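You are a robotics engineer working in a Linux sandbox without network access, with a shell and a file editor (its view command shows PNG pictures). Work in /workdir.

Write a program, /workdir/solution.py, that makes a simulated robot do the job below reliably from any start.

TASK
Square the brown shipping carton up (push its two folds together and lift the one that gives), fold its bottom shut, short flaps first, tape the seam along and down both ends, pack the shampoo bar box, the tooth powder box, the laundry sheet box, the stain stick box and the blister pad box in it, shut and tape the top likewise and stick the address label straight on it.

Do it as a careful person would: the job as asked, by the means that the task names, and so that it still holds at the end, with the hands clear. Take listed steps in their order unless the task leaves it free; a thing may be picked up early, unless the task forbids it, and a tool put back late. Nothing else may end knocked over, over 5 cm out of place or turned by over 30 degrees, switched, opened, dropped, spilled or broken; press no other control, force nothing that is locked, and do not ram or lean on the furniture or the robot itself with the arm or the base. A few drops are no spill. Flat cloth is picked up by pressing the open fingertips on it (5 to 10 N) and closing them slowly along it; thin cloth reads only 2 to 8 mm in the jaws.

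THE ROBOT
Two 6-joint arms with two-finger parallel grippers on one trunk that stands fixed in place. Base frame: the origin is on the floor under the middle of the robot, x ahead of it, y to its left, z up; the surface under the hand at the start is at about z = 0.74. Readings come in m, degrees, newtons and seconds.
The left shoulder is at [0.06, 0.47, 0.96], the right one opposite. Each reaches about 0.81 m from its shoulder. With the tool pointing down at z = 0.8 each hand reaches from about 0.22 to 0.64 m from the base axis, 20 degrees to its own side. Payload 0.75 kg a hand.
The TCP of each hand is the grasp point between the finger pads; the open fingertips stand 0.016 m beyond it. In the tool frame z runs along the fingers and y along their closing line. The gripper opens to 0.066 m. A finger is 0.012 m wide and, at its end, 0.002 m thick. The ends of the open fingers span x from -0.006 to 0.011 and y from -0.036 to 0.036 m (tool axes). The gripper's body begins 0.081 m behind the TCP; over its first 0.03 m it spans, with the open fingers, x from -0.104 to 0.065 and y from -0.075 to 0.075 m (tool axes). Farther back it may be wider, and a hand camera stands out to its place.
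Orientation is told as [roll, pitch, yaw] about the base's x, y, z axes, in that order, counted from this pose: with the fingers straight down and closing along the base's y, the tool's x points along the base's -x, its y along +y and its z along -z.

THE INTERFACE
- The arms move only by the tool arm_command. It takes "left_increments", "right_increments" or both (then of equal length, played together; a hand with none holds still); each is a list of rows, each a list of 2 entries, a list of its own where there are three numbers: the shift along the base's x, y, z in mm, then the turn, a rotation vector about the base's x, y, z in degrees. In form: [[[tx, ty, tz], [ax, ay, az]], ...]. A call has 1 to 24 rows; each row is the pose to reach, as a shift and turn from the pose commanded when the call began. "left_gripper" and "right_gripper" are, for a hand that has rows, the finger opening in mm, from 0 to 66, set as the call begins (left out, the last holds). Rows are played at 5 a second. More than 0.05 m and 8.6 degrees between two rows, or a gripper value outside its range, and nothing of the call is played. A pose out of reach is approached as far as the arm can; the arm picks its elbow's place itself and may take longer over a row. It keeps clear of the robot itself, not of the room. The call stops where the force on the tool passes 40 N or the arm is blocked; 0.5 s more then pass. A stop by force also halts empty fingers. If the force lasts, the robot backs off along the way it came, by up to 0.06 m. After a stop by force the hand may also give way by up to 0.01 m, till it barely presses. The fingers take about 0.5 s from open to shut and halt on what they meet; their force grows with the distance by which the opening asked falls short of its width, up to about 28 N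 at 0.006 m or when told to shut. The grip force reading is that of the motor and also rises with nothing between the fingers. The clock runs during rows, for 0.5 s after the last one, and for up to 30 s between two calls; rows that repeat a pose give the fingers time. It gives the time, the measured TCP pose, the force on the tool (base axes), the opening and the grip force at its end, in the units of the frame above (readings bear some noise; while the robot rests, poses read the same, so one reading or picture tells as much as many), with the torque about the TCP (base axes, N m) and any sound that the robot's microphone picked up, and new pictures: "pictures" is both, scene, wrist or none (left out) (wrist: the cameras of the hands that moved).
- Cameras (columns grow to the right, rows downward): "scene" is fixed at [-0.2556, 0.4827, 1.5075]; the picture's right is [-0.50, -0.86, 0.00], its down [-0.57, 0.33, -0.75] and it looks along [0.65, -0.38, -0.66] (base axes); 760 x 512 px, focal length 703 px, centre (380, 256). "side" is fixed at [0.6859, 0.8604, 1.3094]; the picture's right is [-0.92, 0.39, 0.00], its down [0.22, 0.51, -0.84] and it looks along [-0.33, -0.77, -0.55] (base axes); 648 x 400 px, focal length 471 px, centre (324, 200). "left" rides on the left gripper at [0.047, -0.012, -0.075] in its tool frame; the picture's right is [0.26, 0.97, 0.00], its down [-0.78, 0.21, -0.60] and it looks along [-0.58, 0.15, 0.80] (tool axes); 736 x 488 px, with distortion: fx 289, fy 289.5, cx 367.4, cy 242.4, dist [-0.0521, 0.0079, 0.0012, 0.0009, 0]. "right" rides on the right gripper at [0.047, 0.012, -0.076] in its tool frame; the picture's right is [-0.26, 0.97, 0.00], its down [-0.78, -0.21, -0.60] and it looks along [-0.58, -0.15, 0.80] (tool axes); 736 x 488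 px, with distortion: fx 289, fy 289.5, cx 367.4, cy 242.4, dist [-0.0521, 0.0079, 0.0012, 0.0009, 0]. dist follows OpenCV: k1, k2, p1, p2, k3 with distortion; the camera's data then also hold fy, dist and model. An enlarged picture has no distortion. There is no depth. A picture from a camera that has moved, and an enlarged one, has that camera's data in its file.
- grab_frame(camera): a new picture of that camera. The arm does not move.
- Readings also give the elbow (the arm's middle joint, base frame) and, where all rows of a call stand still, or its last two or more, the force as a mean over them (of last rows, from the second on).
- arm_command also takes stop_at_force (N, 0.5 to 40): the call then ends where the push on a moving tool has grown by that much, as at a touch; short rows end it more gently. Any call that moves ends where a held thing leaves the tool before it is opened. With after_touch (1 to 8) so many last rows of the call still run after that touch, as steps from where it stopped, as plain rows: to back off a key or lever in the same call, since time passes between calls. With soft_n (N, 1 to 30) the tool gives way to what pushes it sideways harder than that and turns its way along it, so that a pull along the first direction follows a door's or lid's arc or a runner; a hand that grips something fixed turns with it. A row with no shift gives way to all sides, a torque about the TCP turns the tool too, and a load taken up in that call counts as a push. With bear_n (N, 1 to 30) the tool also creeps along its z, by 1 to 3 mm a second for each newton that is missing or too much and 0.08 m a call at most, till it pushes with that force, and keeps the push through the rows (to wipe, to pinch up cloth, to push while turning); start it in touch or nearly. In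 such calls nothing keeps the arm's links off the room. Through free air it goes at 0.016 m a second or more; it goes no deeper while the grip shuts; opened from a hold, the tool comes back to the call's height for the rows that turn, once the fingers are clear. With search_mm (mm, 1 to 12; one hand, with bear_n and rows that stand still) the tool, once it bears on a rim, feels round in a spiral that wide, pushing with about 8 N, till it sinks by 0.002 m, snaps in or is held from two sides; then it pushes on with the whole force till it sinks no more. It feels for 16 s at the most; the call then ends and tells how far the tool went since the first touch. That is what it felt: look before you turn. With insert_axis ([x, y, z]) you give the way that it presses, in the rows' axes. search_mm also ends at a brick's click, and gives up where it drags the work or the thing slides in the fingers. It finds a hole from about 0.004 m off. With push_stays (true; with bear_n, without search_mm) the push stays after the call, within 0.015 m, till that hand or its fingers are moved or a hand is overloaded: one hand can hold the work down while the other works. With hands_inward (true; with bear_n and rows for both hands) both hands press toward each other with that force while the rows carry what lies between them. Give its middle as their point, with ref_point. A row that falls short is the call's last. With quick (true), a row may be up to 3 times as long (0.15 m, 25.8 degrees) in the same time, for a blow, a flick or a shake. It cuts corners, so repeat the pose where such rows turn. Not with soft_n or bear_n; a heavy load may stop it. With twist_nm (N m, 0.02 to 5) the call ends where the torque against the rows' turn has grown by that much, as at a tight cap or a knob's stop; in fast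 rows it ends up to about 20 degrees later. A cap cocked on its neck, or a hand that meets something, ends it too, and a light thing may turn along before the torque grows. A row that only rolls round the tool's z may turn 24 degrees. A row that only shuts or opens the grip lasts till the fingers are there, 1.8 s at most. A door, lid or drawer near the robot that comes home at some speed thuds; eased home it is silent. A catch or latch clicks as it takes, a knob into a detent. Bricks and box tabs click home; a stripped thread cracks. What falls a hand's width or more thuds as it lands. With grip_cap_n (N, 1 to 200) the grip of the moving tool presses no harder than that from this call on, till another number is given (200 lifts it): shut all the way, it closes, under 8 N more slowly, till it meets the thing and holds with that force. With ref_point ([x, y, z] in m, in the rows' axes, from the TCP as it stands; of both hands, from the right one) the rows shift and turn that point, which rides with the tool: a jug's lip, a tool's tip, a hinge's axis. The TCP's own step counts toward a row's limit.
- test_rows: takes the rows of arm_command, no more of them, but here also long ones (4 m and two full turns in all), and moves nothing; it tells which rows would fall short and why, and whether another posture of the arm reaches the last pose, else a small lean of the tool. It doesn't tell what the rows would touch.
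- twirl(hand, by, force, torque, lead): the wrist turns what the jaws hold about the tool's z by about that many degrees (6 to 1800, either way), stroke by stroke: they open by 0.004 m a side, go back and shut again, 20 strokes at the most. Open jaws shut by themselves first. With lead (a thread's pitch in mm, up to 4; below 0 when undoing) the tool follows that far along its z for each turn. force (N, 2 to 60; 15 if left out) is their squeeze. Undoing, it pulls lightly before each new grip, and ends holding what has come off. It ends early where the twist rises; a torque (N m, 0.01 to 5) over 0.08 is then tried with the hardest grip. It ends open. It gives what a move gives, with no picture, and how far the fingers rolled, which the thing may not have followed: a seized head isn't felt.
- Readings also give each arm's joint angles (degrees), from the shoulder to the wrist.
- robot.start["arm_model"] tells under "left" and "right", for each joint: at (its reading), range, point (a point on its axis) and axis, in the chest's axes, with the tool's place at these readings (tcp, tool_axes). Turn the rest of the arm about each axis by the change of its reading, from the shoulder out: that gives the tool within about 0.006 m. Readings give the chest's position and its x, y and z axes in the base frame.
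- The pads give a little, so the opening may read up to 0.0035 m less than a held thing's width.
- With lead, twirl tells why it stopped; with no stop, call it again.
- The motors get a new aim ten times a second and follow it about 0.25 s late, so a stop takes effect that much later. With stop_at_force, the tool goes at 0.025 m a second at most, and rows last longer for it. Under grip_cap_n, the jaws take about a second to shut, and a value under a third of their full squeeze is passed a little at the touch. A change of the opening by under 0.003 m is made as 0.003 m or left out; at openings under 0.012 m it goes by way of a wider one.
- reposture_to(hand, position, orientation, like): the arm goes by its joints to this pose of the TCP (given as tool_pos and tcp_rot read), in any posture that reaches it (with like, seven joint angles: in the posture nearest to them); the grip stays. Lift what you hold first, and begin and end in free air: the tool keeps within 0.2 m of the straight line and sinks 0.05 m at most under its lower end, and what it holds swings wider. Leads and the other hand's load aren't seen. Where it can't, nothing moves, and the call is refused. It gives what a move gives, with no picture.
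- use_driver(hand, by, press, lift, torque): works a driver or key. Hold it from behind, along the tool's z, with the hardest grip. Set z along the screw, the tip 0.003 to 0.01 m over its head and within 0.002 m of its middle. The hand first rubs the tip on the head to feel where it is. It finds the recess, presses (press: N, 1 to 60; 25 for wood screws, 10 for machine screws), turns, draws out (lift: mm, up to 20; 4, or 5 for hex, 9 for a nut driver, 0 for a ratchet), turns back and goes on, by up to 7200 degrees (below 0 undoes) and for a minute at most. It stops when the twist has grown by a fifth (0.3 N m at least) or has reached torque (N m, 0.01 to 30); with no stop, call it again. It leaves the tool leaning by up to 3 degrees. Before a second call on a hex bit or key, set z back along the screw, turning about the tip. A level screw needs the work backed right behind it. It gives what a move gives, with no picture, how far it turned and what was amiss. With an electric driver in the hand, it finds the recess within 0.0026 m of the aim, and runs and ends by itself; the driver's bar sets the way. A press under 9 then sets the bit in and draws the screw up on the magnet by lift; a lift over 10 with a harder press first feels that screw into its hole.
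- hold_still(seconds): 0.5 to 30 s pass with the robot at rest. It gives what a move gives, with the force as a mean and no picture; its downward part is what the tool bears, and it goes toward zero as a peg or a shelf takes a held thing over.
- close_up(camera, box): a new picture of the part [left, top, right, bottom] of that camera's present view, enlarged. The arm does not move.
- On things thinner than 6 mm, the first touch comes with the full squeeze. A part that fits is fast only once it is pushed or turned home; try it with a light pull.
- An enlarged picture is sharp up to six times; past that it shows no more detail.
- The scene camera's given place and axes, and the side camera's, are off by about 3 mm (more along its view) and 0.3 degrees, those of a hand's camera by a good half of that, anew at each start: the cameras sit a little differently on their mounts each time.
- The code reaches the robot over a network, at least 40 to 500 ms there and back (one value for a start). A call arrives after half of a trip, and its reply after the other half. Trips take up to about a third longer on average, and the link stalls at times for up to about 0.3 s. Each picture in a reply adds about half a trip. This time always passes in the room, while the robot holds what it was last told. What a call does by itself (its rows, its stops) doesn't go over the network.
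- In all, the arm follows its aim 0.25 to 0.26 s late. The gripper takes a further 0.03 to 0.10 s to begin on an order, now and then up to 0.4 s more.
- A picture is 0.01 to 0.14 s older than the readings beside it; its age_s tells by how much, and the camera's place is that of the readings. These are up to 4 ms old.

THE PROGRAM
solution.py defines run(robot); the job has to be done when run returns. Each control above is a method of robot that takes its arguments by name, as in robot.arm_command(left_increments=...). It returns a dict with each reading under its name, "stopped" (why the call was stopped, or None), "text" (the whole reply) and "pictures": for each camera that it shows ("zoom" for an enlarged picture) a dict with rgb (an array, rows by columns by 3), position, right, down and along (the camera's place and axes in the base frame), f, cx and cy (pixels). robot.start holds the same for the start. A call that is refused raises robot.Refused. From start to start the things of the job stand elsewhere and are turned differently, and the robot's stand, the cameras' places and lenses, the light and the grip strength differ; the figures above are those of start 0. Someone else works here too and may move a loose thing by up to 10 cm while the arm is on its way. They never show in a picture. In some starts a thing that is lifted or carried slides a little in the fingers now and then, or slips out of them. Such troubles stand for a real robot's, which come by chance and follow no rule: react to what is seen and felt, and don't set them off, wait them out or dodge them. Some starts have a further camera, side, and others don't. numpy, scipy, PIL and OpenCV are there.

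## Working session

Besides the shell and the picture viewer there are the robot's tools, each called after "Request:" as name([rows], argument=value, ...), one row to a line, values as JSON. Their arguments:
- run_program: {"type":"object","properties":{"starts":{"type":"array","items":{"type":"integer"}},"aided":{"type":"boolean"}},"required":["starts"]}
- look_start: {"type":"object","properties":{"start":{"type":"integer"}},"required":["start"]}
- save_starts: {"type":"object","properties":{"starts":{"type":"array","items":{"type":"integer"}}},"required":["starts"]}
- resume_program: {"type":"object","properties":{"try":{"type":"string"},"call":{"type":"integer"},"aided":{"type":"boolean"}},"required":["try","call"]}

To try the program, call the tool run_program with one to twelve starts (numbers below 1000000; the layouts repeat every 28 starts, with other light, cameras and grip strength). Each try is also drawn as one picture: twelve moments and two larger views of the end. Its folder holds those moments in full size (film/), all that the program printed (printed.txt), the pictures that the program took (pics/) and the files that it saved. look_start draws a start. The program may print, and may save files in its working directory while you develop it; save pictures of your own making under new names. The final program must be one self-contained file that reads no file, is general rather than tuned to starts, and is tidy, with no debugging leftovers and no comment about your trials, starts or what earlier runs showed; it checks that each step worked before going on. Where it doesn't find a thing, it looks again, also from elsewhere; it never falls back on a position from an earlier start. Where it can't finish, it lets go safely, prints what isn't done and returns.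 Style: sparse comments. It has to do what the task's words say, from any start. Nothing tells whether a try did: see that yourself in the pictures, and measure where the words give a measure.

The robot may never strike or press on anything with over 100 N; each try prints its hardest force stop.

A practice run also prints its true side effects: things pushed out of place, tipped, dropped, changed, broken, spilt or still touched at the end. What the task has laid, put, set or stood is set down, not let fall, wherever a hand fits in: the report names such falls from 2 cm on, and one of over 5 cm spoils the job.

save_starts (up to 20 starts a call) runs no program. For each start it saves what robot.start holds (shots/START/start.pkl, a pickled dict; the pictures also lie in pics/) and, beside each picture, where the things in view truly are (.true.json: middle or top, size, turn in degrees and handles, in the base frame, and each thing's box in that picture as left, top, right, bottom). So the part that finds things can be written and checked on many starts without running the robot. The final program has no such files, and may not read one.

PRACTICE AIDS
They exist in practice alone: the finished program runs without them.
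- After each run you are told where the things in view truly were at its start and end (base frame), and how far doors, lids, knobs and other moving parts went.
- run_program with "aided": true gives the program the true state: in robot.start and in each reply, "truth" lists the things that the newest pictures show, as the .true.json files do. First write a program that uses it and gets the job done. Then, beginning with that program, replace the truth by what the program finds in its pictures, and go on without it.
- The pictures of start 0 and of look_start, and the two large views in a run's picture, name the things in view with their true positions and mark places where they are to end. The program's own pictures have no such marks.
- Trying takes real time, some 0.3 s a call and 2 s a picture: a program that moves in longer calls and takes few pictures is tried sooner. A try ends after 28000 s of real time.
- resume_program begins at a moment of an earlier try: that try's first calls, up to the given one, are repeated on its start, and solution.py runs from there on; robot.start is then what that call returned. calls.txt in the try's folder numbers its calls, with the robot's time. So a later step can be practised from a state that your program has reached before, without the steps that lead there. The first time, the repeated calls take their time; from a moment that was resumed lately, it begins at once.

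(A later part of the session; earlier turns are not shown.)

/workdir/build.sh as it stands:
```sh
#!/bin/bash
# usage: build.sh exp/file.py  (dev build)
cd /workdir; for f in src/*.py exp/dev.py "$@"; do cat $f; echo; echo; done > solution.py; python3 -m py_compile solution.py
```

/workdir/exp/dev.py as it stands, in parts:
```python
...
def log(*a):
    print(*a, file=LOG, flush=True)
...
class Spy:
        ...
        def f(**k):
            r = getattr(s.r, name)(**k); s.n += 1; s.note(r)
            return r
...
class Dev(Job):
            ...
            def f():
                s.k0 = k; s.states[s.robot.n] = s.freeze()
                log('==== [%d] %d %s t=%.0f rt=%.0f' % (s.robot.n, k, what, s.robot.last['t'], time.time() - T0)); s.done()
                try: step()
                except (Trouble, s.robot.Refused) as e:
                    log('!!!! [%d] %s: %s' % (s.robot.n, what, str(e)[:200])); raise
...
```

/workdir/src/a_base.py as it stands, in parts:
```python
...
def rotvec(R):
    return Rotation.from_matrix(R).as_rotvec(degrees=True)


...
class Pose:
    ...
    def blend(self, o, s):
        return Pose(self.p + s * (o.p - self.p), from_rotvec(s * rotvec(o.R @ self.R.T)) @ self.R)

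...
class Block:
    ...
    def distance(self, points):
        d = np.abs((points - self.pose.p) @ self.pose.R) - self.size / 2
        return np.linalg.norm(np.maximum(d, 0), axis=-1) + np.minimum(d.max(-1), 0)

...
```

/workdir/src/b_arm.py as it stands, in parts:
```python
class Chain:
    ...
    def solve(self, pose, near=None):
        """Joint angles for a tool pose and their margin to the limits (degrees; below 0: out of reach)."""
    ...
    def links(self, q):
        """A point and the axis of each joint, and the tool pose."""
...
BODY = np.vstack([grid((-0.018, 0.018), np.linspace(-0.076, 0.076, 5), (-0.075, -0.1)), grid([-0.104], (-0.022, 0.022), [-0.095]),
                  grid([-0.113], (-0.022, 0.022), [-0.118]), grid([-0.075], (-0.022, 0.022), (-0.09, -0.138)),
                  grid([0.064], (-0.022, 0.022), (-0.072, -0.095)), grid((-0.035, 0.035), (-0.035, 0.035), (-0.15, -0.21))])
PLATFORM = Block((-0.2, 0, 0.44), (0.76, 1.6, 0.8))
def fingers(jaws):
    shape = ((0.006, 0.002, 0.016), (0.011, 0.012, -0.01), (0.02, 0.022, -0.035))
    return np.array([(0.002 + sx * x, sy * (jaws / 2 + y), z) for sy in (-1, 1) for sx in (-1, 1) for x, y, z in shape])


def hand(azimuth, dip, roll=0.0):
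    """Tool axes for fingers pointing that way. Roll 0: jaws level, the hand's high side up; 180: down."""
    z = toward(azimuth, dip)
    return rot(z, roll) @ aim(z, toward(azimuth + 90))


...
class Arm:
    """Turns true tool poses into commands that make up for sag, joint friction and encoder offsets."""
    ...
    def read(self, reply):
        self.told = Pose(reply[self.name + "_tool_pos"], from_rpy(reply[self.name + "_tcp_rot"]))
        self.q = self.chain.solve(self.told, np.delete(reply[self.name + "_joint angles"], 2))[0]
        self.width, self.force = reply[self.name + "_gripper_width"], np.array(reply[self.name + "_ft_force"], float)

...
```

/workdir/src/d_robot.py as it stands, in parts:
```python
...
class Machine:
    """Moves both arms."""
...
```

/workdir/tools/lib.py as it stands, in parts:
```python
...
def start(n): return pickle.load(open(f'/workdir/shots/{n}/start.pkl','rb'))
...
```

```bash
cd /workdir; cat tools/ev.sh tools/st.sh; ls runs | tail -5; ls runs/065*; tools/ev.sh 065 44 | cut -c1-220 | head -60
```

```text
#!/bin/bash
# ev.sh RUN [STARTS]: the steps, troubles and bad sightings
cd /workdir; r=$1; shift; for d in $(if [ $# = 0 ]; then ls -d runs/$(printf %03d $r)_start*; else for s in $@; do echo runs/$(printf %03d $r)_start$s; done; fi); do echo "--- $d"; 
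awk '/^====/{step=$2" "$3" "$(NF-1)" "$NF; steps=steps" "$3; next} /^!!!!|BAD|NONE|Error|^  File|^end|^  cal|^NOTE/{print "   ("step")", $0} END{print "   steps:" steps}' $d/log.txt | sed -e 's/(the readings are.*//' -e 's/; the commanded.*//' -e 's/, / /g' | cut -c1-${W:-170}; done
#!/bin/bash
# st.sh RUN START STEP [width] [sed]: the log of a step
cd /workdir; awk -v k=$3 '/^====/{on=($3==k)} on' runs/$(printf %03d $1)_start$2/log.txt | sed -e 's/stopped in row \([0-9]* (.\).*measured one/STOP \1/' -e 's/ r=\[[^]]*\]//g' -e 's/ q=\[[^]]*\]//g' -e 's/  */ /g' -e "${5:-s/# f=[^ ]* c=[0-9]* C=[^/]*[^ ]*//}" | cut -c1-${4:-200}
065_start45
065_start46
065_start48
065_start50
065_start51
runs/065_start31:
calls.txt
cases.pkl
film
film.png
log.txt
pics
printed.txt
solution.py
states.pkl

runs/065_start36:
calls.txt
cases.pkl
film
film.png
log.txt
pics
printed.txt
solution.py
states.pkl

runs/065_start39:
calls.txt
cases.pkl
film
film.png
log.txt
pics
printed.txt
solution.py
states.pkl

runs/065_start40:
calls.txt
cases.pkl
film
film.png
log.txt
pics
printed.txt
solution.py
states.pkl

runs/065_start42:
calls.txt
cases.pkl
film
film.png
log.txt
pics
printed.txt
solution.py
states.pkl

runs/065_start43:
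calls.txt
cases.pkl
film
film.png
log.txt
pics
printed.txt
solution.py
states.pkl

runs/065_start44:
calls.txt
cases.pkl
film
film.png
log.txt
pics
printed.txt
solution.py
states.pkl

runs/065_start45:
calls.txt
cases.pkl
film
film.png
log.txt
pics
printed.txt
solution.py
states.pkl

runs/065_start46:
calls.txt
cases.pkl
film
film.png
log.txt
pics
printed.txt
solution.py
states.pkl

runs/065_start48:
calls.txt
cases.pkl
film
film.png
log.txt
pics
printed.txt
solution.py
states.pkl

runs/065_start50:
calls.txt
cases.pkl
film
film.png
log.txt
pics
printed.txt
solution.py
states.pkl

runs/065_start51:
calls.txt
cases.pkl
film
film.png
log.txt
pics
printed.txt
solution.py
states.pkl
--- runs/053_start44awk: fatal: cannot open file `runs/053_start44/log.txt' for reading: No such file or directory
```

```bash
cd /workdir; cat tools/mock.py; cat tools/lib.py; cat tools/cases.py; cat tools/raw.py; cat tools/ckpt.py
```

```text
"""Kinematic dry run of src/: python3 tools/mock.py START..."""
exec(open('/workdir/tools/lib.py').read())
VERB=os.environ.get('V')
def r0(v, k=1): return np.round(np.array(v) * k).astype(int).tolist()
def caller():
    f = sys._getframe(2); sw=False
    while f.f_code.co_name in ('move', 'both', 'swing', 'settle', 'feel', 'unwind', 'carry_gun', '<lambda>', '<listcomp>','watch','command'):
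        sw|=f.f_code.co_name=='swing'; f = f.f_back
    return '%s:%d' % (f.f_code.co_name, f.f_lineno - f.f_code.co_firstlineno),sw
class Robot:
    class Refused(Exception): pass
    def __init__(s,n): s.start=start(n); s.t=0; s.n=0
    def arm_command(s,**a):
        s.n+=1; s.t+=0.2*len(a.get('left_increments') or a['right_increments'])+0.7
        return dict(text='',heard='rip')
WORLD=json.load(open('/workdir/tools/world.json'))
real_command,real_read=Arm.command,Arm.read
def read(arm,reply):
    if 'left_tool_pos' in reply: return real_read(arm,reply)
    arm.q=arm.aim.copy()
Arm.read=read
def command(arm,pose):
    before=arm.aim.copy(); out=real_command(arm,pose); job.check(arm,pose,before); return out
Arm.command=command
class Blank:
    def __init__(s): s.hidden=[]
    def kinds_at(s,p): return np.full(len(p),-1)
class Sim(Job):
    def still_there(s,*a): pass
    def stow(s,*a): s.stowing=s.left.cargo; super().stow(*a)
    def is_packed(s,name): super().is_packed(name); return True
    def __init__(s,n):
        super().__init__(Robot(n)); s.n=n; s.said={}; s.low={}; s.stowing=None
    def note(s,tag,what,value,text=''):
        k=(tag,what)
        if k not in s.said or value<s.said[k][0]: s.said[k]=(value,text)
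    def check(s,arm,pose,before):
        tag,sw=caller(); tag+=arm.name[0]; carry=sys._getframe(4).f_code.co_name=='carry_gun' or sys._getframe(5).f_code.co_name=='carry_gun'; sw|=carry; tag+='c'*carry
        q,m=arm.chain.solve(pose,arm.aim)
        if m<2: s.note(tag,'limit',m,r0(q))
        if q[4]<6: s.note(tag,'straight',q[4],r0(q))
        if np.abs(arm.aim-before).max()>30: s.note(tag,'jump',-np.abs(arm.aim-before).max(),r0(before)+r0(arm.aim))
        pts=lambda a,p,q: np.vstack([np.linspace(*a.chain.links(q)[0][[4,2]],6),p@np.vstack([BODY,fingers(a.width),*[b.corners() for b in a.held]])])
        P=pts(arm,pose,q); R=np.r_[[0.035]*6,np.zeros(len(P)-6)]
        if arm.cargo=='gun' and not tag.startswith('take') and not (tag.startswith('put') and not carry):
            G=np.vstack([b.at(pose@s.grip).corners() for b in GUN_HULL]); P=np.vstack([P,G]); R=np.r_[R,np.zeros(len(G))]
        things={'platform':[PLATFORM],**{k[:2]:[b] for k,b in s.boxes.items() if k not in (s.left.cargo,s.right.cargo,s.stowing)}}
        if s.gun and s.right.cargo!='gun' and not tag.startswith(('take_gun','put_gun')): things['gun']=[b.at(s.gun) for b in GUN_HULL]
        if s.label and not tag.startswith('take_label'): things['feeder']=[FEEDER.at(s.label)]
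        if s.carton and (sw or tag.startswith(('pick','put_','take'))): things['carton']=s.carton.blocks()
        for k,bs in things.items():
            if tag.startswith(('pick','pull_in','put_down','set_down')) and len(k)==2 and not sw: continue
            d=min((b.distance(P)-R).min() for b in bs)
            if d<0.004: s.note(tag,k,d*1000)
        if P[6:6+len(BODY),2].min()<TABLE+0.004: s.note(tag,'table',1000*(P[6:6+len(BODY),2].min()-TABLE))
        o=s.left if arm is s.right else s.right; Q=pts(o,o.goal,o.aim)
        d=(np.linalg.norm(P[:,None]-Q,axis=2)-R[:,None]-np.r_[[0.035]*6,np.zeros(len(Q)-6)]).min()
        if d<0.025: s.note(tag,'arms',d*1000)
        if s.carton and not tag.startswith(('pick','put_','take','set_down','pull_in')):
            for p in P[P[:,2]<TABLE+0.09]:
                k=tuple(r0((p-s.place.p)[:2]/0.03)); s.low[k]=min(s.low.get(k,9),p[2]-TABLE)
    def move(s,left=None,right=None,**k):
        ok=super().move(left,right,**k); tag=caller()[0]
        for h,w in (k.get('grip') or {}).items():
            s.arms[h].width=w/1000
            if w==0 and tag.startswith('pick'): s.arms[h].width=sys._getframe(1).f_locals['box'].size[1]
            if w==0 and tag.startswith('take_gun'): s.arms[h].width=0.02
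        return ok
    def feel(s,*arms,first=0.006,**k): s.move(**{a.name:a.goal.moved(-first*Z) for a in arms}); return True
    def picture(s,name,*a,**k): s.robot.t+=0.5; s.robot.n+=1; return Blank()
    def learn_arms(s): s.flat=flat_of(s.n)@Pose((0.085,0,0))
    def survey(s):
        th=truth(s.n); w=WORLD[str(s.n%28)]
        s.edge=level(w['edge'],0,TABLE,0); s.gun=level(*w['gun'][:2],GUN_LEVEL,w['gun'][2]); t=th['address label']; s.label=level(*t['centre'],t['yaw']+90)
        s.boxes={k:Block(level(*th[k+' box']['centre'],th[k+' box']['yaw']),BOXES[k][1]) for k in BOXES}
        P=Plan.spots(TABLE); s.bare=(P[...,0]>w['edge'])&(P[...,1]<max(b.pose.p[1] for b in s.boxes.values())+0.08)
        s.swing(*[Pose((*p, 1.03), hand(0, 90)) for p in ((0.48, 0.28), (0.46, -0.42))])
    def pull_in(s,arm,name,far): s.events.append('pull:%s %d'%(name[:2],1000*far)); super().pull_in(arm,name,far)
    def pick(s,arm,name,*a):
        if caller()[0].startswith('put_aside') or sys._getframe(1).f_code.co_name=='put_aside': s.events.append(arm.name[0]+':'+name[:2])
        return super().pick(arm,name,*a)
    def drag(s,f,g): s.events.append('drag%s/%d'%(r0((g.p-f.p)[:2],100),g.yaw-f.yaw)); super().drag(f,g)
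    def back_off(s): raise SystemExit
    def attempt(s,step):
        t=s.robot.t
        try: step()
        except Trouble as e: return str(e)
        if VERB: print('  %s %.0fs'%(getattr(step,'func',step).__name__,s.robot.t-t))
share_of=lambda *a: 1
find_flat=lambda v: job.flat
find_carton=lambda v,g,**k: g
find_box=lambda v,name,near=None,mask=1: near
find_held_gun=lambda v,tool,g: g
find_gun=find_label=lambda v,near=None: near
if __name__=='__main__':
  for n in map(int,sys.argv[1:]):
    job=Sim(n); job.events=[]; t0=time.time(); job.work()
    print('==',n,'place',r0(job.place.p[:2],100),'berth',r0(job.berth.p[:2],100),*job.events,'| calls',job.robot.n,'t %.0f'%job.robot.t,'cpu %.0f'%(time.time()-t0))
    print('   ','; '.join('%s %s %.0f%s'%(*k,v[0],' %s'%v[1] if VERB and v[1] else '') for k,v in job.said.items()),flush=True)
    if os.environ.get('LOW'):
        for i in range(8,-9,-1): print('%3d'%(3*i),' '.join('%2d'%(1000*job.low[i,j]) if (i,j) in job.low else ' .' for j in range(14,-15,-1)))
import sys,pickle,json,glob,os,time,numpy as np
for f in sorted(glob.glob('/workdir/src/*.py')):
    if os.path.basename(f)[0]<=os.environ.get('UPTO','z'): exec(compile(open(f).read(),f,'exec'))
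np.set_printoptions(precision=2,suppress=True,linewidth=220)
PAL=np.array([(170,200,210),(255,255,255),(40,90,150),(0,140,255),(0,0,255),(0,255,255),(0,200,0),(200,200,0),(255,0,0),(255,0,255),(30,30,30),(90,90,90)],np.uint8)
def load(path):
    path=path.replace('.png','').replace('.json','')
    p=json.load(open(path+'.json')); p['rgb']=cv2.imread(path+'.png')[...,::-1].copy()
    return View(p,path.split('_')[-1])
def draw(v,blocks,img=None,col=(0,0,255),scale=1):
    if img is None: img=cv2.resize(v.rgb[...,::-1],None,fx=scale,fy=scale,interpolation=cv2.INTER_CUBIC)
    for b in blocks:
        c=b.corners()
        if v.depth(c).min()<0.01: continue
        px=np.round(((v.project(c)+0.5)*scale-0.5)*16).astype(np.int32)
        for a in range(8):
            for bit in(1,2,4):
                if not a&bit: cv2.line(img,tuple(px[a].tolist()),tuple(px[a+bit].tolist()),col,1,cv2.LINE_AA,4)
    return img
def tile(imgs,cols,path='/workdir/view/m.png',scale=1):
    if scale!=1: imgs=[cv2.resize(i,None,fx=scale,fy=scale,interpolation=cv2.INTER_AREA) for i in imgs]
    h=max(i.shape[0] for i in imgs); w=max(i.shape[1] for i in imgs); rows=-(-len(imgs)//cols)
    out=np.zeros((rows*h,cols*w,3),np.uint8)
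    for k,i in enumerate(imgs): out[k//cols*h:k//cols*h+i.shape[0],k%cols*w:k%cols*w+i.shape[1]]=i
    cv2.imwrite(path,out)
IDS=sorted(int(x) for x in os.listdir('/workdir/shots'))
def truth(n):
    th={}
    for m in IDS:
        if m%28==n%28:
            for f in glob.glob(f'/workdir/shots/{m}/pics/*.true.json'):
                for t in json.load(open(f))['things']: th[t['name'].replace('brown shipping carton','C').strip()]=t
    return th
def start(n): return pickle.load(open(f'/workdir/shots/{n}/start.pkl','rb'))
def start_views(n,cams=('scene','side')):
    out=[]
    for k in cams:
        v=View(start(n)['pictures'][k],k); v.table=table_colour([v]); v.slack=5 if k in('scene','side') else 20; out.append(v)
    return out
def flat_from(th):
    if 'C' in th: t=th['C']; return Pose([*t['centre'][:2],0.74],rot(Z,t['yaw']))
    t=th['C left wall']; R=rot(Z,heading(t['axis'])+90); return Pose(vec(*t['centre'][:2],0.74)+0.035*R[:,0],R)
def flat_of(n): return flat_from(truth(n))
"""Replays finder calls of runs: cases(RUNS) yields dicts with views, a, k, want."""
exec(open('/workdir/tools/lib.py').read())
def r0(v,k=1): return np.round(np.array(v)*k).astype(int).tolist()
def back(v):
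    if isinstance(v,tuple) and v and v[0] in('Pose','Block','Carton'):
        o=object.__new__(globals()[v[0]]); vars(o).update({k:back(x) for k,x in v[1].items()}); return o
    if isinstance(v,dict): return {k:back(x) for k,x in v.items()}
    return [back(x) for x in v] if isinstance(v,list) else v
def cases(runs,f=None):
    for r in runs:
        for d in sorted(glob.glob('/workdir/runs/%03d_start%s'%((r,'*') if isinstance(r,int) else r))):
            if not os.path.exists(d+'/cases.pkl'): continue
            calls=[int(l.split()[0]) for l in open(d+'/calls.txt') if 'grab' in l or 'close' in l]
            pics=[p for p in sorted(glob.glob(d+'/pics/*.png'),key=lambda p:int(os.path.basename(p).split('_')[0])) if '/000_' not in p]
            where=dict(zip(calls[::-1],pics[::-1])); cache={}
            for i,c in enumerate(pickle.load(open(d+'/cases.pkl','rb'))):
                if f and c['f']!=f: continue
                def views(c=c,where=where,cache=cache):
                    out=[]
                    for m in c['views']:
                        key=m['n'],tuple(np.round(m['table'])),m['slack']
                        if key not in cache:
                            if len(cache)>20: cache.clear()
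                            v=load(where[m['n']]); vars(v).update({k:back(x) if k in('pose','mount') else x for k,x in m.items()}); v.path=where[m['n']]; cache[key]=v
                        out.append(cache[key])
                    return out
                want=back(c['want'])
                if want is not None and c['f'] not in('find_held_gun','calibrate'):
                    if isinstance(want,Pose): want=want.moved(c['err'])
                    else: want.pose=want.pose.moved(c['err'])
                yield dict(c,views=views,a=back(c['a']),k=back(c['k']),want=want,tag='%s#%d s%d'%(d.split('/')[-1].replace('_start','/'),i,c['step']))
P=lambda o:getattr(o,'pose',o)
def judge(c,got):
    w=c['want']
    if w is None: return 'notruth' if not got else 'notruth found %s'%r0(P(got).p,1000),0
    if not got: return 'NONE',99
    d,t=P(got).p-P(w).p,wrap(P(got).yaw-P(w).yaw,180 if c['f']=='find_box' else 360)
    return '%s/%.0f'%(r0(d,1000),t),max(1000*norm(d),1.5*abs(t))
def show(c,got,blocks,cols=3,scale=0.6,kinds=False,crop=None,path='/workdir/view/m.png'):
    imgs=[]
    for v in c['views']():
        for img in [v.rgb[...,::-1].copy()]+([PAL[v.kinds]] if kinds else []):
            if c['want'] is not None: draw(v,blocks(c['want']),img,(0,255,0))
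            if got: draw(v,blocks(got),img,(255,0,255))
            if crop:
                p=P(c['want'] or got).p; px=v.project(p); h=int(crop*v.f[0]/max(v.depth(p),0.05))+5
                if v.depth(p)<0 or (px<0).any() or (px>v.size).any(): continue
                img=cv2.resize(cv2.getRectSubPix(img,(2*h,2*h),tuple(map(float,px))),(300,300),interpolation=cv2.INTER_CUBIC)
            imgs.append(img)
    tile(imgs,cols,path,1 if crop else scale)
if __name__=='__main__':
    f=sys.argv[1]; errs=[]; t0=time.time()
    for c in cases([int(r) if r.isdigit() else (int(r.split('/')[0]),r.split('/')[1]) for r in sys.argv[2:]],f):
        got=globals()[f](c['views'](),*c['a'],**c['k']); s,e=judge(c,got)
        if c['want'] is not None: errs.append(e)
        if e>float(os.environ.get('E',7)): print(c['tag'],c['k'].get('name') or (c['a'][0] if f=='find_box' else ''),len(c['views']()),s)
    print(f,len(errs),'median %.1f'%np.median(errs),'p90 %.1f'%np.percentile(errs,90),'%.0fs'%(time.time()-t0))
__name__='x'
exec(open('/workdir/tools/cases.py').read())
def back2(v):
    if isinstance(v,tuple):
        if v[0]=='arr': return np.array(v[1])
        o=object.__new__(globals()[v[0]]); vars(o).update(back2(v[1])); return o
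    if isinstance(v,dict): return {k:back2(x) for k,x in v.items()}
    return [back2(x) for x in v] if isinstance(v,list) else v
def raw_views(d,a,b):
    """calibrated views of calls a+1..b"""
    st=pickle.load(open(d+'/states.pkl','rb')); ks=sorted(st); s=back2(st[ks[-1]])
    calls=[int(l.split()[0]) for l in open(d+'/calls.txt') if 'grab' in l or 'close' in l]
    pics=[p for p in sorted(glob.glob(d+'/pics/*.png'),key=lambda p:int(os.path.basename(p).split('_')[0])) if '/000_' not in p]
    S=start(0); out=[]
    for n,p in zip(calls,pics):
        if a<n<=b:
            v=load(p)
            if v.name=='zoom': v.name='scene' if v.told.p[0]<0.1 and norm(v.told.p-s['cam'])<0.01 else 'side'
            v.table=s['own']['tables'][v.name]; v.slack=2
            if v.name in HANDS:
                arm=Arm(v.name,S); mount=arm.told.inv()@View(S['pictures'][v.name],v.name).told
                arm.offset=s['arms'][v.name]['offset']; arm.q=arm.chain.solve(v.told@mount.inv())[0]; arm.width=0.066
                v.pose,v.hidden=arm.pose@mount,[arm.pose@q for q in arm.in_sight()]
            v.pose=v.pose@s['own']['mounts'][v.name]; out.append(v)
    return out
"""ckpt.py RUN START CALL [...] -> exp/state.py"""
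import sys,pickle,glob
a=list(map(int,sys.argv[1:])); out={}
for r,s,c in zip(a[::3],a[1::3],a[2::3]):
    d=glob.glob('/workdir/runs/%03d_start%d*'%(r,s))[0]
    st=pickle.load(open(d+'/states.pkl','rb'))
    k=max(n for n in st if n<=c); x=st[k]; x['n']=c; out[tuple(x['cam'][1])]=x; print(d,k)
open('/workdir/exp/state.py','w').write('STATES = %r\n'%out)
```

```bash
cd /workdir; tools/ev.sh 65 44 45 | cut -c1-250; grep -n "body" runs/065_start44/log.txt | head -3 | cut -c1-600; grep -l "robot's body" runs/*/log.txt | head -20
```

```text
--- runs/065_start44
   ([0] 0 t=0 rt=0)   cal [-7.2 3.9 0.0] 0.2 share 0.62 [[0.9 -0.4 0.2 -3.0 1.2 -0.9] [-0.9 -1.0 -0.1 4.4 -0.2 3.1]]
   ([25] 2 t=30 rt=114) !!!! [31] make room: the arms were stopped: out of reach
   ([36] 2 t=53 rt=174) !!!! [49] make room: the arms were stopped: out of reach
   ([54] 2 t=84 rt=254) !!!! [67] make room: the arms were stopped: out of reach
   ([72] 2 t=114 rt=331) !!!! [85] make room: the arms were stopped: out of reach
   ([90] 2 t=145 rt=406) !!!! [103] make room: the arms were stopped: out of reach
   ([90] 2 t=145 rt=406) end 106 174.4 481.2486629486084
   steps: 0 1 2 2 2 2 2 2 2 2 2
--- runs/065_start45
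   ([0] 0 t=0 rt=0)   cal [-0.1 -0.8 0.0] -0.1 share 0.46 [[1.0 -0.5 -0.1 -1.2 -1.4 2.0] [0.0 -0.5 -0.2 0.8 -0.4 0.4]]
   ([59] 3 t=88 rt=276)   see find_carton [322 -127 747]/-90  NONE 0.7s
   ([127] 4 t=182 rt=570) !!!! [128] stand it on end: the arms were stopped: out of reach
   ([138] 4 t=196 rt=603) !!!! [139] stand it on end: the arms were stopped: out of reach
   ([149] 4 t=208 rt=638) !!!! [150] stand it on end: the arms were stopped: out of reach
   ([160] 4 t=220 rt=668) !!!! [161] stand it on end: the arms were stopped: out of reach
   ([171] 4 t=232 rt=700) !!!! [172] stand it on end: the arms were stopped: out of reach
   ([171] 4 t=232 rt=700) end 175 241.6 719.0082004070282
   steps: 0 1 2 3 4 4 4 4 4 4 4 4 4
24:[31] pick:13  | l [248 383 803] d=[-0.0 -0.0 -0.0] r=[0.0 0.0 0.0] F=[2 0 4] w=65.9 q=[24 -1 150 3 29 -169] # f=0/-0/0/0 c=2 C=[388 211 742]/-78/0 || left hand out of reach approached as far as the arm can: row 1 (row 1: the arm would meet the robot's body; short by 0.004 m and 0.0 degrees)
27:[34] back_off:2  | l [247 383 802] d=[-0.0 -0.0 -0.0] r=[0.0 0.0 0.0] F=[0 0 5] w=65.9 q=[24 -1 150 3 29 -169] | r [462 -421 1027] d=[-0.0 -0.0 -0.0] r=[0.0 0.0 0.0] F=[-6 0 -2] w=65.9 q=[8 10 85 -5 86 5] # f=0/-0/0/0 c=2 C=[388 211 742]/-78/0 || left hand out of reach approached as far as the arm can: row 1 (row 1: the arm would meet the robot's body; short by 0.005 m and 1.0 degrees)
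28:[35] open_free_hands:3  | l [247 384 802] d=[-0.0 -0.0 -0.0] r=[0.0 0.0 0.0] F=[0 0 2] w=50.0 q=[24 -1 150 3 29 -169] | r [463 -422 1026] d=[-0.0 -0.0 -0.0] r=[0.0 0.0 0.0] F=[-3 -1 0] w=50.0 q=[8 10 85 -5 86 5] # f=0/-0/0/0 c=2 C=[388 211 742]/-78/0 || left hand out of reach approached as far as the arm can: row 1 (row 1: the arm would meet the robot's body; short by 0.006 m and 1.0 degrees)
runs/021_start26/log.txt
runs/035_start26/log.txt
runs/065_start44/log.txt
runs/065_start45/log.txt
```

```bash
cd /workdir; cat > exp/keep.py <<'EOF'
def run(robot):
    m = Machine(robot); arm = m.left; out = []
    import re
    def test(poses):
        rows = [[(1000 * (p.p - arm.told.p)).tolist(), rotvec(p.R @ arm.told.R.T).tolist()] for p in poses]
        return robot.test_rows(left_increments=rows)
    first = True
    for y in (0.38, 0.1, 0.6):
        for z in (0.76, 0.79, 0.82, 0.86):
            for az, dip, roll in ((0, 90, 0), (0, 90, 90), (0, 90, -90), (0, 90, 170), (0, 90, 45), (0, 90, 135), (0, 70, 0), (0, 70, 90), (0, 70, 170), (-90, 60, 0), (-90, 60, 90), (-90, 47, 170)):
                R = hand(az, dip, roll)
                try:
                    r = test([Pose((0.37, y, 0.95), hand(0, 90).copy()).blend(Pose((0.37, y, 0.95), R), 0.5), Pose((0.37, y, 0.95), R), Pose((0.37, y, z), R), Pose((0.13, y, z), R)])
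                    log(y, z, az, dip, roll, '|', r['text'].replace('\n', ' | ')[:500])
                except robot.Refused as e:
                    log(y, z, az, dip, roll, 'REF', str(e)[:200])
EOF
./build.sh exp/keep.py
```

```text
(no output)
```

Request:
run_program(starts=[44], aided=true)

```text
start 44: the program ran to its end; ended at 25 s after 144 calls; force stops 0; side effects: none; picture: runs/066_start44/film.png
truly, at the start (base frame, m): brown shipping carton middle [0.388, 0.211, 0.742], turned -78.0 degrees; shampoo bar box middle [0.255, 0.381, 0.757], turned -14.0 degrees; brown shipping carton inside top [0.344, 0.202, 0.828], turned -78.0 degrees; tooth powder box middle [0.357, 0.591, 0.758], turned 81.0 degrees; laundry sheet box middle [0.485, 0.535, 0.755], turned 62.0 degrees; stain stick box middle [0.367, 0.47, 0.756], turned 58.0 degrees; blister pad box middle [0.599, 0.232, 0.753], turned 137.0 degrees; address label middle [0.472, -0.349, 0.815], turned -79.0 degrees; brown shipping carton back bottom flap middle [0.331, 0.025, 0.752], turned to 0.0 degrees (shut 90.0, open 0.0); brown shipping carton right bottom flap middle [0.342, -0.008, 0.745], turned to -0.0 degrees (shut 90.0, open 0.0); brown shipping carton back wall middle [0.423, 0.045, 0.752], turned to 178.0 degrees (shut 90.0, open 0.0); brown shipping carton front bottom flap middle [0.296, 0.191, 0.742], turned to 0.0 degrees (shut 90.0, open 0.0); brown shipping carton left bottom flap middle [0.292, 0.226, 0.749], turned to 0.0 degrees (shut 90.0, open 0.0); brown shipping carton back top flap middle [0.515, 0.064, 0.752], turned to 0.0 degrees (shut 90.0, open 0.0); brown shipping carton left wall middle [0.38, 0.245, 0.749], turned to 2.0 degrees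 (shut 90.0, open 0.0); brown shipping carton left top flap middle [0.468, 0.264, 0.749], turned to 0.0 degrees (shut 90.0, open 0.0)
truly, at the end (base frame, m): brown shipping carton middle [0.388, 0.211, 0.742], turned -78.0 degrees; shampoo bar box middle [0.255, 0.381, 0.757], turned -14.0 degrees; brown shipping carton inside top [0.344, 0.202, 0.828], turned -78.0 degrees; tooth powder box middle [0.357, 0.591, 0.758], turned 81.0 degrees; laundry sheet box middle [0.485, 0.535, 0.755], turned 62.0 degrees; stain stick box middle [0.367, 0.47, 0.756], turned 58.0 degrees; blister pad box middle [0.599, 0.232, 0.753], turned 137.0 degrees; address label middle [0.472, -0.349, 0.815], turned -79.0 degrees; brown shipping carton back bottom flap middle [0.331, 0.025, 0.752], turned to 0.0 degrees (shut 90.0, open 0.0); brown shipping carton right bottom flap middle [0.342, -0.008, 0.745], turned to -0.0 degrees (shut 90.0, open 0.0); brown shipping carton back wall middle [0.423, 0.045, 0.752], turned to 178.0 degrees (shut 90.0, open 0.0); brown shipping carton front bottom flap middle [0.296, 0.191, 0.742], turned to 0.0 degrees (shut 90.0, open 0.0); brown shipping carton left bottom flap middle [0.292, 0.226, 0.749], turned to 0.0 degrees (shut 90.0, open 0.0); brown shipping carton back top flap middle [0.515, 0.064, 0.752], turned to 0.0 degrees (shut 90.0, open 0.0); brown shipping carton left wall middle [0.38, 0.245, 0.749], turned to 2.0 degrees (shut 90.0, open 0.0); brown shipping carton left top flap middle [0.468, 0.264, 0.749], turned to 0.0 degrees (shut 90.0, open 0.0)
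truly, parts that move: brown shipping carton back bottom flap turns from 90 (shut) to 0 (open) degrees: 0 at the start, 0 to 0 on the way, 0 at the end; brown shipping carton right bottom flap turns from 90 (shut) to 0 (open) degrees: -0 at the start, -0 to -0 on the way, -0 at the end; brown shipping carton back wall turns from 90 (shut) to 0 (open) degrees: 178 at the start, 178 to 178 on the way, 178 at the end; brown shipping carton front bottom flap turns from 90 (shut) to 0 (open) degrees: 0 at the start, 0 to 0 on the way, 0 at the end; brown shipping carton left bottom flap turns from 90 (shut) to 0 (open) degrees: 0 at the start, 0 to 0 on the way, 0 at the end; brown shipping carton back top flap turns from 90 (shut) to 0 (open) degrees: 0 at the start, 0 to 0 on the way, 0 at the end; brown shipping carton left wall turns from 90 (shut) to 0 (open) degrees: 2 at the start, 2 to 2 on the way, 2 at the end; brown shipping carton left top flap turns from 90 (shut) to 0 (open) degrees: 0 at the start, 0 to 0 on the way, 0 at the end
```

```bash
cd /workdir; head -50 runs/066_start44/log.txt | cut -c1-330
```

```text
0.38 0.76 0 90 0 | left hand would fall short: row 4 (row 4: the arm would meet the robot's body; short by 0.105 m and 0.0 degrees; no clear posture reaches the last pose from here)
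0.38 0.76 0 90 90 | left hand would fall short: row 4 (row 4: the arm would meet the robot's body; short by 0.106 m and 0.0 degrees; no clear posture reaches the last pose from here)
0.38 0.76 0 90 -90 | left hand would fall short: row 4 (row 4: the arm would meet the robot's body; short by 0.106 m and 0.0 degrees; no clear posture reaches the last pose from here)
0.38 0.76 0 90 170 | left hand would fall short: row 4 (row 4: the arm would meet the robot's body; short by 0.107 m and 0.0 degrees; no clear posture reaches the last pose from here)
0.38 0.76 0 90 45 | left hand would fall short: row 4 (row 4: the arm would meet the robot's body; short by 0.108 m and 0.0 degrees; no clear posture reaches the last pose from here)
0.38 0.76 0 90 135 | left hand would fall short: row 4 (row 4: the arm would meet the robot's body; short by 0.108 m and 0.0 degrees; no clear posture reaches the last pose from here)
0.38 0.76 0 70 0 | left hand would fall short: row 4 (row 4: the arm would meet the robot's body; short by 0.137 m and 0.0 degrees; no clear posture reaches the last pose from here)
0.38 0.76 0 70 90 | left hand would fall short: row 4 (row 4: the arm would meet the robot's body; short by 0.151 m and 0.0 degrees; no clear posture reaches the last pose from here)
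0.38 0.76 0 70 170 | left hand would fall short: row 4 (row 4: the arm would meet the robot's body; short by 0.192 m and 0.0 degrees; no clear posture reaches the last pose from here)
0.38 0.76 -90 60 0 | left hand would fall short: row 4 (row 4: the arm would meet the robot's body; short by 0.121 m and 0.0 degrees; no clear posture reaches the last pose from here)
0.38 0.76 -90 60 90 | left hand would fall short: row 4 (row 4: the arm would meet the robot's body; short by 0.15 m and 0.0 degrees; no clear posture reaches the last pose from here)
0.38 0.76 -90 47 170 | left hand would fall short: row 4 (row 4: the arm would meet the robot's body; short by 0.124 m and 0.0 degrees; no clear posture reaches the last pose from here)
0.38 0.79 0 90 0 | left hand would fall short: row 4 (row 4: the arm would meet the robot's body; short by 0.071 m and 0.0 degrees; no clear posture reaches the last pose from here)
0.38 0.79 0 90 90 | left hand would fall short: row 4 (row 4: the arm would meet the robot's body; short by 0.105 m and 0.0 degrees; no clear posture reaches the last pose from here)
0.38 0.79 0 90 -90 | left hand would fall short: row 4 (row 4: the arm would meet the robot's body; short by 0.105 m and 0.0 degrees; no clear posture reaches the last pose from here)
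0.38 0.79 0 90 170 | left hand would fall short: row 4 (row 4: the arm would meet the robot's body; short by 0.082 m and 0.0 degrees; no clear posture reaches the last pose from here)
0.38 0.79 0 90 45 | left hand would fall short: row 4 (row 4: the arm would meet the robot's body; short by 0.105 m and 0.0 degrees; no clear posture reaches the last pose from here)
0.38 0.79 0 90 135 | left hand would fall short: row 4 (row 4: the arm would meet the robot's body; short by 0.104 m and 0.0 degrees; no clear posture reaches the last pose from here)
0.38 0.79 0 70 0 | left hand would fall short: row 4 (row 4: the arm would meet the robot's body; short by 0.091 m and 0.0 degrees; no clear posture reaches the last pose from here)
0.38 0.79 0 70 90 | left hand would fall short: row 4 (row 4: the arm would meet the robot's body; short by 0.124 m and 0.0 degrees; no clear posture reaches the last pose from here)
0.38 0.79 0 70 170 | left hand would fall short: row 4 (row 4: the arm would meet the robot's body; short by 0.147 m and 0.0 degrees; no clear posture reaches the last pose from here)
0.38 0.79 -90 60 0 | left hand would fall short: row 4 (row 4: the arm would meet the robot's body; short by 0.112 m and 0.0 degrees; no clear posture reaches the last pose from here)
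0.38 0.79 -90 60 90 | left hand would fall short: row 4 (row 4: the arm would meet the robot's body; short by 0.142 m and 0.0 degrees; no clear posture reaches the last pose from here)
0.38 0.79 -90 47 170 | left hand would fall short: row 4 (row 4: the arm would meet the robot's body; short by 0.115 m and 0.0 degrees; no clear posture reaches the last pose from here)
0.38 0.82 0 90 0 | left hand would fall short: row 4 (row 4: the arm would meet the robot's body; short by 0.064 m and 0.0 degrees; no clear posture reaches the last pose from here)
0.38 0.82 0 90 90 | left hand would fall short: row 4 (row 4: the arm would meet the robot's body; short by 0.092 m and 0.0 degrees; no clear posture reaches the last pose from here)
0.38 0.82 0 90 -90 | left hand would fall short: row 4 (row 4: the arm would meet the robot's body; short by 0.092 m and 0.0 degrees; no clear posture reaches the last pose from here)
0.38 0.82 0 90 170 | left hand would fall short: row 4 (row 4: the arm would meet the robot's body; short by 0.071 m and 0.0 degrees; no clear posture reaches the last pose from here)
0.38 0.82 0 90 45 | left hand would fall short: row 4 (row 4: the arm would meet the robot's body; short by 0.09 m and 0.0 degrees; no clear posture reaches the last pose from here)
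0.38 0.82 0 90 135 | left hand would fall short: row 4 (row 4: the arm would meet the robot's body; short by 0.088 m and 0.0 degrees; no clear posture reaches the last pose from here)
0.38 0.82 0 70 0 | left hand would fall short: row 4 (row 4: the arm would meet the robot's body; short by 0.081 m and 0.0 degrees; no clear posture reaches the last pose from here)
0.38 0.82 0 70 90 | left hand would fall short: row 4 (row 4: the arm would meet the robot's body; short by 0.114 m and 0.0 degrees; no clear posture reaches the last pose from here)
0.38 0.82 0 70 170 | left hand would fall short: row 4 (row 4: the arm would meet the robot's body; short by 0.126 m and 0.0 degrees; no clear posture reaches the last pose from here)
0.38 0.82 -90 60 0 | left hand would fall short: row 4 (row 4: the arm would meet the robot's body; short by 0.106 m and 0.0 degrees; no clear posture reaches the last pose from here)
0.38 0.82 -90 60 90 | left hand would fall short: row 4 (row 4: the arm would meet the robot's body; short by 0.126 m and 0.0 degrees; no clear posture reaches the last pose from here)
0.38 0.82 -90 47 170 | left hand would fall short: row 4 (row 4: the arm would meet the robot's body; short by 0.111 m and 0.0 degrees; no clear posture reaches the last pose from here)
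0.38 0.86 0 90 0 | left hand would fall short: row 4 (row 4: the arm would meet the robot's body; short by 0.048 m and 0.0 degrees; no clear posture reaches the last pose from here)
0.38 0.86 0 90 90 | left hand would fall short: row 4 (row 4: the arm would meet the robot's body; short by 0.063 m and 0.0 degrees; no clear posture reaches the last pose from here)
0.38 0.86 0 90 -90 | left hand would fall short: row 4 (row 4: the arm would meet the robot's body; short by 0.061 m and 0.0 degrees; no clear posture reaches the last pose from here)
0.38 0.86 0 90 170 | left hand would fall short: row 4 (row 4: the arm would meet the robot's body; short by 0.054 m and 0.0 degrees; no clear posture reaches the last pose from here)
0.38 0.86 0 90 45 | left hand would fall short: row 4 (row 4: the arm would meet the robot's body; short by 0.015 m and 0.0 degrees; no clear posture reaches the last pose from here)
0.38 0.86 0 90 135 | left hand would fall short: row 4 (row 4: the arm would meet the robot's body; short by 0.066 m and 0.0 degrees; no clear posture reaches the last pose from here)
0.38 0.86 0 70 0 | left hand would fall short: row 4 (row 4: the arm would meet the robot's body; short by 0.066 m and 0.0 degrees; no clear posture reaches the last pose from here)
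0.38 0.86 0 70 90 | left hand would fall short: row 4 (row 4: the arm would meet the robot's body; short by 0.091 m and 0.0 degrees; no clear posture reaches the last pose from here)
0.38 0.86 0 70 170 | left hand would fall short: row 4 (row 4: the arm would meet the robot's body; short by 0.073 m and 0.0 degrees; no clear posture reaches the last pose from here)
0.38 0.86 -90 60 0 | left hand would fall short: row 4 (row 4: the arm would meet the robot's body; short by 0.086 m and 0.0 degrees; no clear posture reaches the last pose from here)
0.38 0.86 -90 60 90 | left hand would fall short: row 4 (row 4: the arm would meet the robot's body; short by 0.092 m and 0.0 degrees; no clear posture reaches the last pose from here)
0.38 0.86 -90 47 170 | left hand would fall short: row 4 (row 4: the arm would meet the robot's body; short by 0.089 m and 0.0 degrees; no clear posture reaches the last pose from here)
0.1 0.76 0 90 0 | left hand would fall short: row 4 (row 4: the arm would meet the robot's body; short by 0.103 m and 0.0 degrees; no clear posture reaches the last pose from here)
0.1 0.76 0 90 90 | left hand would fall short: row 4 (row 4: the arm would meet the robot's body; short by 0.106 m and 0.0 degrees; no clear posture reaches the last pose from here)
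```

```bash
cd /workdir; cat > tools/t_keep.py <<'EOF'
exec(open('/workdir/tools/lib.py').read())
import re
arm=Arm('left',start(44)); rows=[]
for l in open('/workdir/runs/066_start44/log.txt'):
    m=re.match(r'(\S+) (\S+) (\S+) (\S+) (\S+) \| .*row 4 \(row 4: the arm would meet.*short by (\S+) m and (\S+) deg',l)
    if not m or ('row 3' in l): print('  --',l[:170].strip()); continue
    y,z,az,dip,roll,sh,dg=map(float,m.groups())
    pose=Pose((0.13+sh,y,z),hand(az,dip,roll)); q,mg=arm.chain.solve(pose); J=arm.chain.links(q)[0]
    body=PLATFORM.distance(pose@BODY); f=PLATFORM.distance(pose@fingers(0.066)); fore=PLATFORM.distance(np.linspace(J[4],J[2],6))
    print(y,z,az,dip,roll,'x=%.3f'%pose.p[0],'body %.0f (%d) fingers %.0f fore %.0f'%(1000*body.min(),body.argmin(),1000*f.min(),1000*fore.min()),dg)
EOF
python tools/t_keep.py | awk 'NR<=96'
```

```text
Traceback (most recent call last):
  File "/workdir/tools/t_keep.py", line 3, in <module>
    arm=Arm('left',start(44)); rows=[]
                   ~~~~~^^^^
  File "<string>", line 34, in start
FileNotFoundError: [Errno 2] No such file or directory: '/workdir/shots/44/start.pkl'
```

```bash
cd /workdir; ls shots | sort -n | tr '\n' ' '; sed -i 's/start(44)/start(16)/' tools/t_keep.py; python tools/t_keep.py | awk 'NR<=96'
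```

```text
0 1 2 3 4 5 6 7 8 9 10 11 12 13 14 15 16 17 18 19 20 21 22 23 24 25 26 27 28 57 86 115 144 173 202 231 260 289 318 347 376 405 434 463 492 521 550 579 0.38 0.76 0.0 90.0 0.0 x=0.235 body -8 (28) fingers 33 fore 132 0.0
0.38 0.76 0.0 90.0 90.0 x=0.236 body -5 (0) fingers 1 fore 132 0.0
0.38 0.76 0.0 90.0 -90.0 x=0.236 body -5 (8) fingers 1 fore 132 0.0
0.38 0.76 0.0 90.0 170.0 x=0.237 body 10 (24) fingers 30 fore 133 0.0
0.38 0.76 0.0 90.0 45.0 x=0.238 body -5 (10) fingers 4 fore 133 0.0
0.38 0.76 0.0 90.0 135.0 x=0.238 body -5 (0) fingers 6 fore 133 0.0
0.38 0.76 0.0 70.0 0.0 x=0.267 body -6 (29) fingers 54 fore 109 0.0
0.38 0.76 0.0 70.0 90.0 x=0.281 body -5 (11) fingers 37 fore 113 0.0
0.38 0.76 0.0 70.0 170.0 x=0.322 body -7 (22) fingers 104 fore 130 0.0
0.38 0.76 -90.0 60.0 0.0 x=0.251 body -5 (0) fingers 16 fore 117 0.0
0.38 0.76 -90.0 60.0 90.0 x=0.280 body -4 (20) fingers 82 fore 137 0.0
0.38 0.76 -90.0 47.0 170.0 x=0.254 body -4 (8) fingers 17 fore 99 0.0
0.38 0.79 0.0 90.0 0.0 x=0.201 body 22 (28) fingers -1 fore 151 0.0
0.38 0.79 0.0 90.0 90.0 x=0.235 body 25 (0) fingers 0 fore 160 0.0
0.38 0.79 0.0 90.0 -90.0 x=0.235 body 25 (8) fingers 0 fore 160 0.0
0.38 0.79 0.0 90.0 170.0 x=0.212 body 25 (0) fingers 5 fore 153 0.0
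0.38 0.79 0.0 90.0 45.0 x=0.235 body 22 (28) fingers 1 fore 160 0.0
0.38 0.79 0.0 90.0 135.0 x=0.234 body 25 (0) fingers 2 fore 159 0.0
0.38 0.79 0.0 70.0 0.0 x=0.221 body -4 (28) fingers 8 fore 138 0.0
0.38 0.79 0.0 70.0 90.0 x=0.254 body -6 (10) fingers 10 fore 138 0.0
0.38 0.79 0.0 70.0 170.0 x=0.277 body 3 (20) fingers 59 fore 141 0.0
0.38 0.79 -90.0 60.0 0.0 x=0.242 body 6 (10) fingers 7 fore 138 0.0
0.38 0.79 -90.0 60.0 90.0 x=0.272 body 21 (20) fingers 74 fore 154 0.0
0.38 0.79 -90.0 47.0 170.0 x=0.245 body 2 (8) fingers 8 fore 116 0.0
0.38 0.82 0.0 90.0 0.0 x=0.194 body 52 (28) fingers 1 fore 180 0.0
0.38 0.82 0.0 90.0 90.0 x=0.222 body 55 (0) fingers -3 fore 185 0.0
0.38 0.82 0.0 90.0 -90.0 x=0.222 body 55 (8) fingers -3 fore 185 0.0
0.38 0.82 0.0 90.0 170.0 x=0.201 body 55 (0) fingers 4 fore 181 0.0
0.38 0.82 0.0 90.0 45.0 x=0.220 body 52 (28) fingers -1 fore 184 0.0
0.38 0.82 0.0 90.0 135.0 x=0.218 body 55 (0) fingers -0 fore 184 0.0
0.38 0.82 0.0 70.0 0.0 x=0.211 body 26 (28) fingers 5 fore 168 0.0
0.38 0.82 0.0 70.0 90.0 x=0.244 body 24 (10) fingers 0 fore 168 0.0
0.38 0.82 0.0 70.0 170.0 x=0.256 body 33 (20) fingers 39 fore 168 0.0
0.38 0.82 -90.0 60.0 0.0 x=0.236 body 36 (28) fingers 1 fore 163 0.0
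0.38 0.82 -90.0 60.0 90.0 x=0.256 body 47 (24) fingers 58 fore 171 0.0
0.38 0.82 -90.0 47.0 170.0 x=0.241 body 20 (23) fingers 4 fore 140 0.0
0.38 0.86 0.0 90.0 0.0 x=0.178 body 92 (28) fingers 4 fore 220 0.0
0.38 0.86 0.0 90.0 90.0 x=0.193 body 92 (28) fingers 4 fore 220 0.0
0.38 0.86 0.0 90.0 -90.0 x=0.191 body 92 (30) fingers 4 fore 220 0.0
0.38 0.86 0.0 90.0 170.0 x=0.184 body 95 (0) fingers 4 fore 220 0.0
0.38 0.86 0.0 90.0 45.0 x=0.145 body 92 (28) fingers 4 fore 220 0.0
0.38 0.86 0.0 90.0 135.0 x=0.196 body 95 (0) fingers 4 fore 220 0.0
0.38 0.86 0.0 70.0 0.0 x=0.196 body 66 (28) fingers 14 fore 208 0.0
0.38 0.86 0.0 70.0 90.0 x=0.221 body 64 (10) fingers 14 fore 208 0.0
0.38 0.86 0.0 70.0 170.0 x=0.203 body 73 (20) fingers 19 fore 208 0.0
0.38 0.86 -90.0 60.0 0.0 x=0.216 body 52 (28) fingers 2 fore 196 0.0
0.38 0.86 -90.0 60.0 90.0 x=0.222 body 53 (0) fingers 33 fore 198 0.0
0.38 0.86 -90.0 47.0 170.0 x=0.219 body 22 (21) fingers 10 fore 171 0.0
0.1 0.76 0.0 90.0 0.0 x=0.233 body -8 (28) fingers 31 fore 131 0.0
0.1 0.76 0.0 90.0 90.0 x=0.236 body -5 (0) fingers 1 fore 132 0.0
0.1 0.76 0.0 90.0 -90.0 x=0.236 body -5 (8) fingers 1 fore 132 0.0
0.1 0.76 0.0 90.0 170.0 x=0.212 body 1 (0) fingers 5 fore 124 0.0
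0.1 0.76 0.0 90.0 45.0 x=0.239 body -5 (10) fingers 5 fore 134 0.0
0.1 0.76 0.0 90.0 135.0 x=0.238 body -5 (0) fingers 6 fore 133 0.0
  -- 0.1 0.76 0 70 0 | left hand would fall short: row 3, 4 (row 3: the arm would meet the other arm; short by 0.177 m and 0.0 degrees; no clear posture reaches the last pose
  -- 0.1 0.76 0 70 90 | left hand would fall short: row 3, 4 (row 3: the arm would meet the other arm; short by 0.174 m and 0.0 degrees; no clear posture reaches the last pose
  -- 0.1 0.76 0 70 170 | left hand would fall short: row 3, 4 (row 3: the arm would meet the other arm; short by 0.172 m and 0.0 degrees; no clear posture reaches the last pos
0.1 0.76 -90.0 60.0 0.0 x=0.251 body -5 (0) fingers 16 fore 117 0.0
  -- 0.1 0.76 -90 60 90 | left hand would fall short: row 2, 3, 4 (row 2: joint 6 at its end (1 is at the shoulder); short by 0.001 m and 30.0 degrees; no clear posture reache
0.1 0.76 -90.0 47.0 170.0 x=0.253 body -5 (8) fingers 16 fore 99 0.0
0.1 0.79 0.0 90.0 0.0 x=0.201 body 22 (28) fingers -1 fore 151 0.0
0.1 0.79 0.0 90.0 90.0 x=0.235 body 25 (0) fingers 0 fore 160 0.0
0.1 0.79 0.0 90.0 -90.0 x=0.235 body 25 (8) fingers 0 fore 160 0.0
0.1 0.79 0.0 90.0 170.0 x=0.208 body 25 (0) fingers 1 fore 152 0.0
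0.1 0.79 0.0 90.0 45.0 x=0.235 body 22 (28) fingers 1 fore 160 0.0
0.1 0.79 0.0 90.0 135.0 x=0.234 body 25 (0) fingers 2 fore 159 0.0
  -- 0.1 0.79 0 70 0 | left hand would fall short: row 3, 4 (row 3: the arm would meet the other arm; short by 0.148 m and 0.0 degrees; no clear posture reaches the last pose
  -- 0.1 0.79 0 70 90 | left hand would fall short: row 3, 4 (row 3: the arm would meet the other arm; short by 0.144 m and 0.0 degrees; no clear posture reaches the last pose
  -- 0.1 0.79 0 70 170 | left hand would fall short: row 3, 4 (row 3: the arm would meet the other arm; short by 0.142 m and 0.0 degrees; no clear posture reaches the last pos
0.1 0.79 -90.0 60.0 0.0 x=0.236 body 6 (10) fingers 1 fore 135 0.0
  -- 0.1 0.79 -90 60 90 | left hand would fall short: row 2, 3, 4 (row 2: joint 6 at its end (1 is at the shoulder); short by 0.001 m and 30.0 degrees; no clear posture reache
0.1 0.79 -90.0 47.0 170.0 x=0.240 body 2 (8) fingers 3 fore 113 0.0
0.1 0.82 0.0 90.0 0.0 x=0.328 body 99 (28) fingers 127 fore 233 0.0
0.1 0.82 0.0 90.0 90.0 x=0.323 body 87 (10) fingers 89 fore 230 0.0
0.1 0.82 0.0 90.0 -90.0 x=0.329 body 91 (18) fingers 95 fore 234 0.0
0.1 0.82 0.0 90.0 170.0 x=0.324 body 84 (20) fingers 118 fore 230 0.0
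0.1 0.82 0.0 90.0 45.0 x=0.327 body 98 (10) fingers 94 fore 232 0.0
0.1 0.82 0.0 90.0 135.0 x=0.322 body 92 (20) fingers 92 fore 229 0.0
  -- 0.1 0.82 0 70 0 | left hand would fall short: row 3, 4 (row 3: the arm would meet the other arm; short by 0.118 m and 0.0 degrees; no clear posture reaches the last pose
  -- 0.1 0.82 0 70 90 | left hand would fall short: row 3, 4 (row 3: the arm would meet the other arm; short by 0.114 m and 0.0 degrees; no clear posture reaches the last pose
  -- 0.1 0.82 0 70 170 | left hand would fall short: row 3, 4 (row 3: the arm would meet the other arm; short by 0.112 m and 0.0 degrees; no clear posture reaches the last pos
0.1 0.82 -90.0 60.0 0.0 x=0.229 body 29 (28) fingers -1 fore 161 0.0
  -- 0.1 0.82 -90 60 90 | left hand would fall short: row 2, 3, 4 (row 2: joint 6 at its end (1 is at the shoulder); short by 0.001 m and 30.0 degrees; no clear posture reache
0.1 0.82 -90.0 47.0 170.0 x=0.229 body 8 (23) fingers 0 fore 135 0.0
0.1 0.86 0.0 90.0 0.0 x=0.334 body 129 (28) fingers 143 fore 268 0.0
0.1 0.86 0.0 90.0 90.0 x=0.333 body 122 (10) fingers 112 fore 268 0.0
0.1 0.86 0.0 90.0 -90.0 x=0.337 body 125 (18) fingers 116 fore 270 0.0
0.1 0.86 0.0 90.0 170.0 x=0.331 body 123 (20) fingers 135 fore 267 0.0
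0.1 0.86 0.0 90.0 45.0 x=0.333 body 129 (10) fingers 113 fore 268 0.0
0.1 0.86 0.0 90.0 135.0 x=0.329 body 126 (0) fingers 112 fore 266 0.0
  -- 0.1 0.86 0 70 0 | left hand would fall short: row 3, 4 (row 3: the arm would meet the other arm; short by 0.077 m and 0.0 degrees; another posture of the arm reaches the
  -- 0.1 0.86 0 70 90 | left hand would fall short: row 3, 4 (row 3: the arm would meet the other arm; short by 0.074 m and 0.0 degrees; no clear posture reaches the last pose
  -- 0.1 0.86 0 70 170 | left hand would fall short: row 3, 4 (row 3: the arm would meet the other arm; short by 0.071 m and 0.0 degrees; another posture of the arm reaches th
  -- 0.1 0.86 -90 60 0 | every row is in reach
  -- 0.1 0.86 -90 60 90 | left hand would fall short: row 2, 3, 4 (row 2: joint 6 at its end (1 is at the shoulder); short by 0.001 m and 30.0 degrees; no clear posture reache
  -- 0.1 0.86 -90 47 170 | every row is in reach
```

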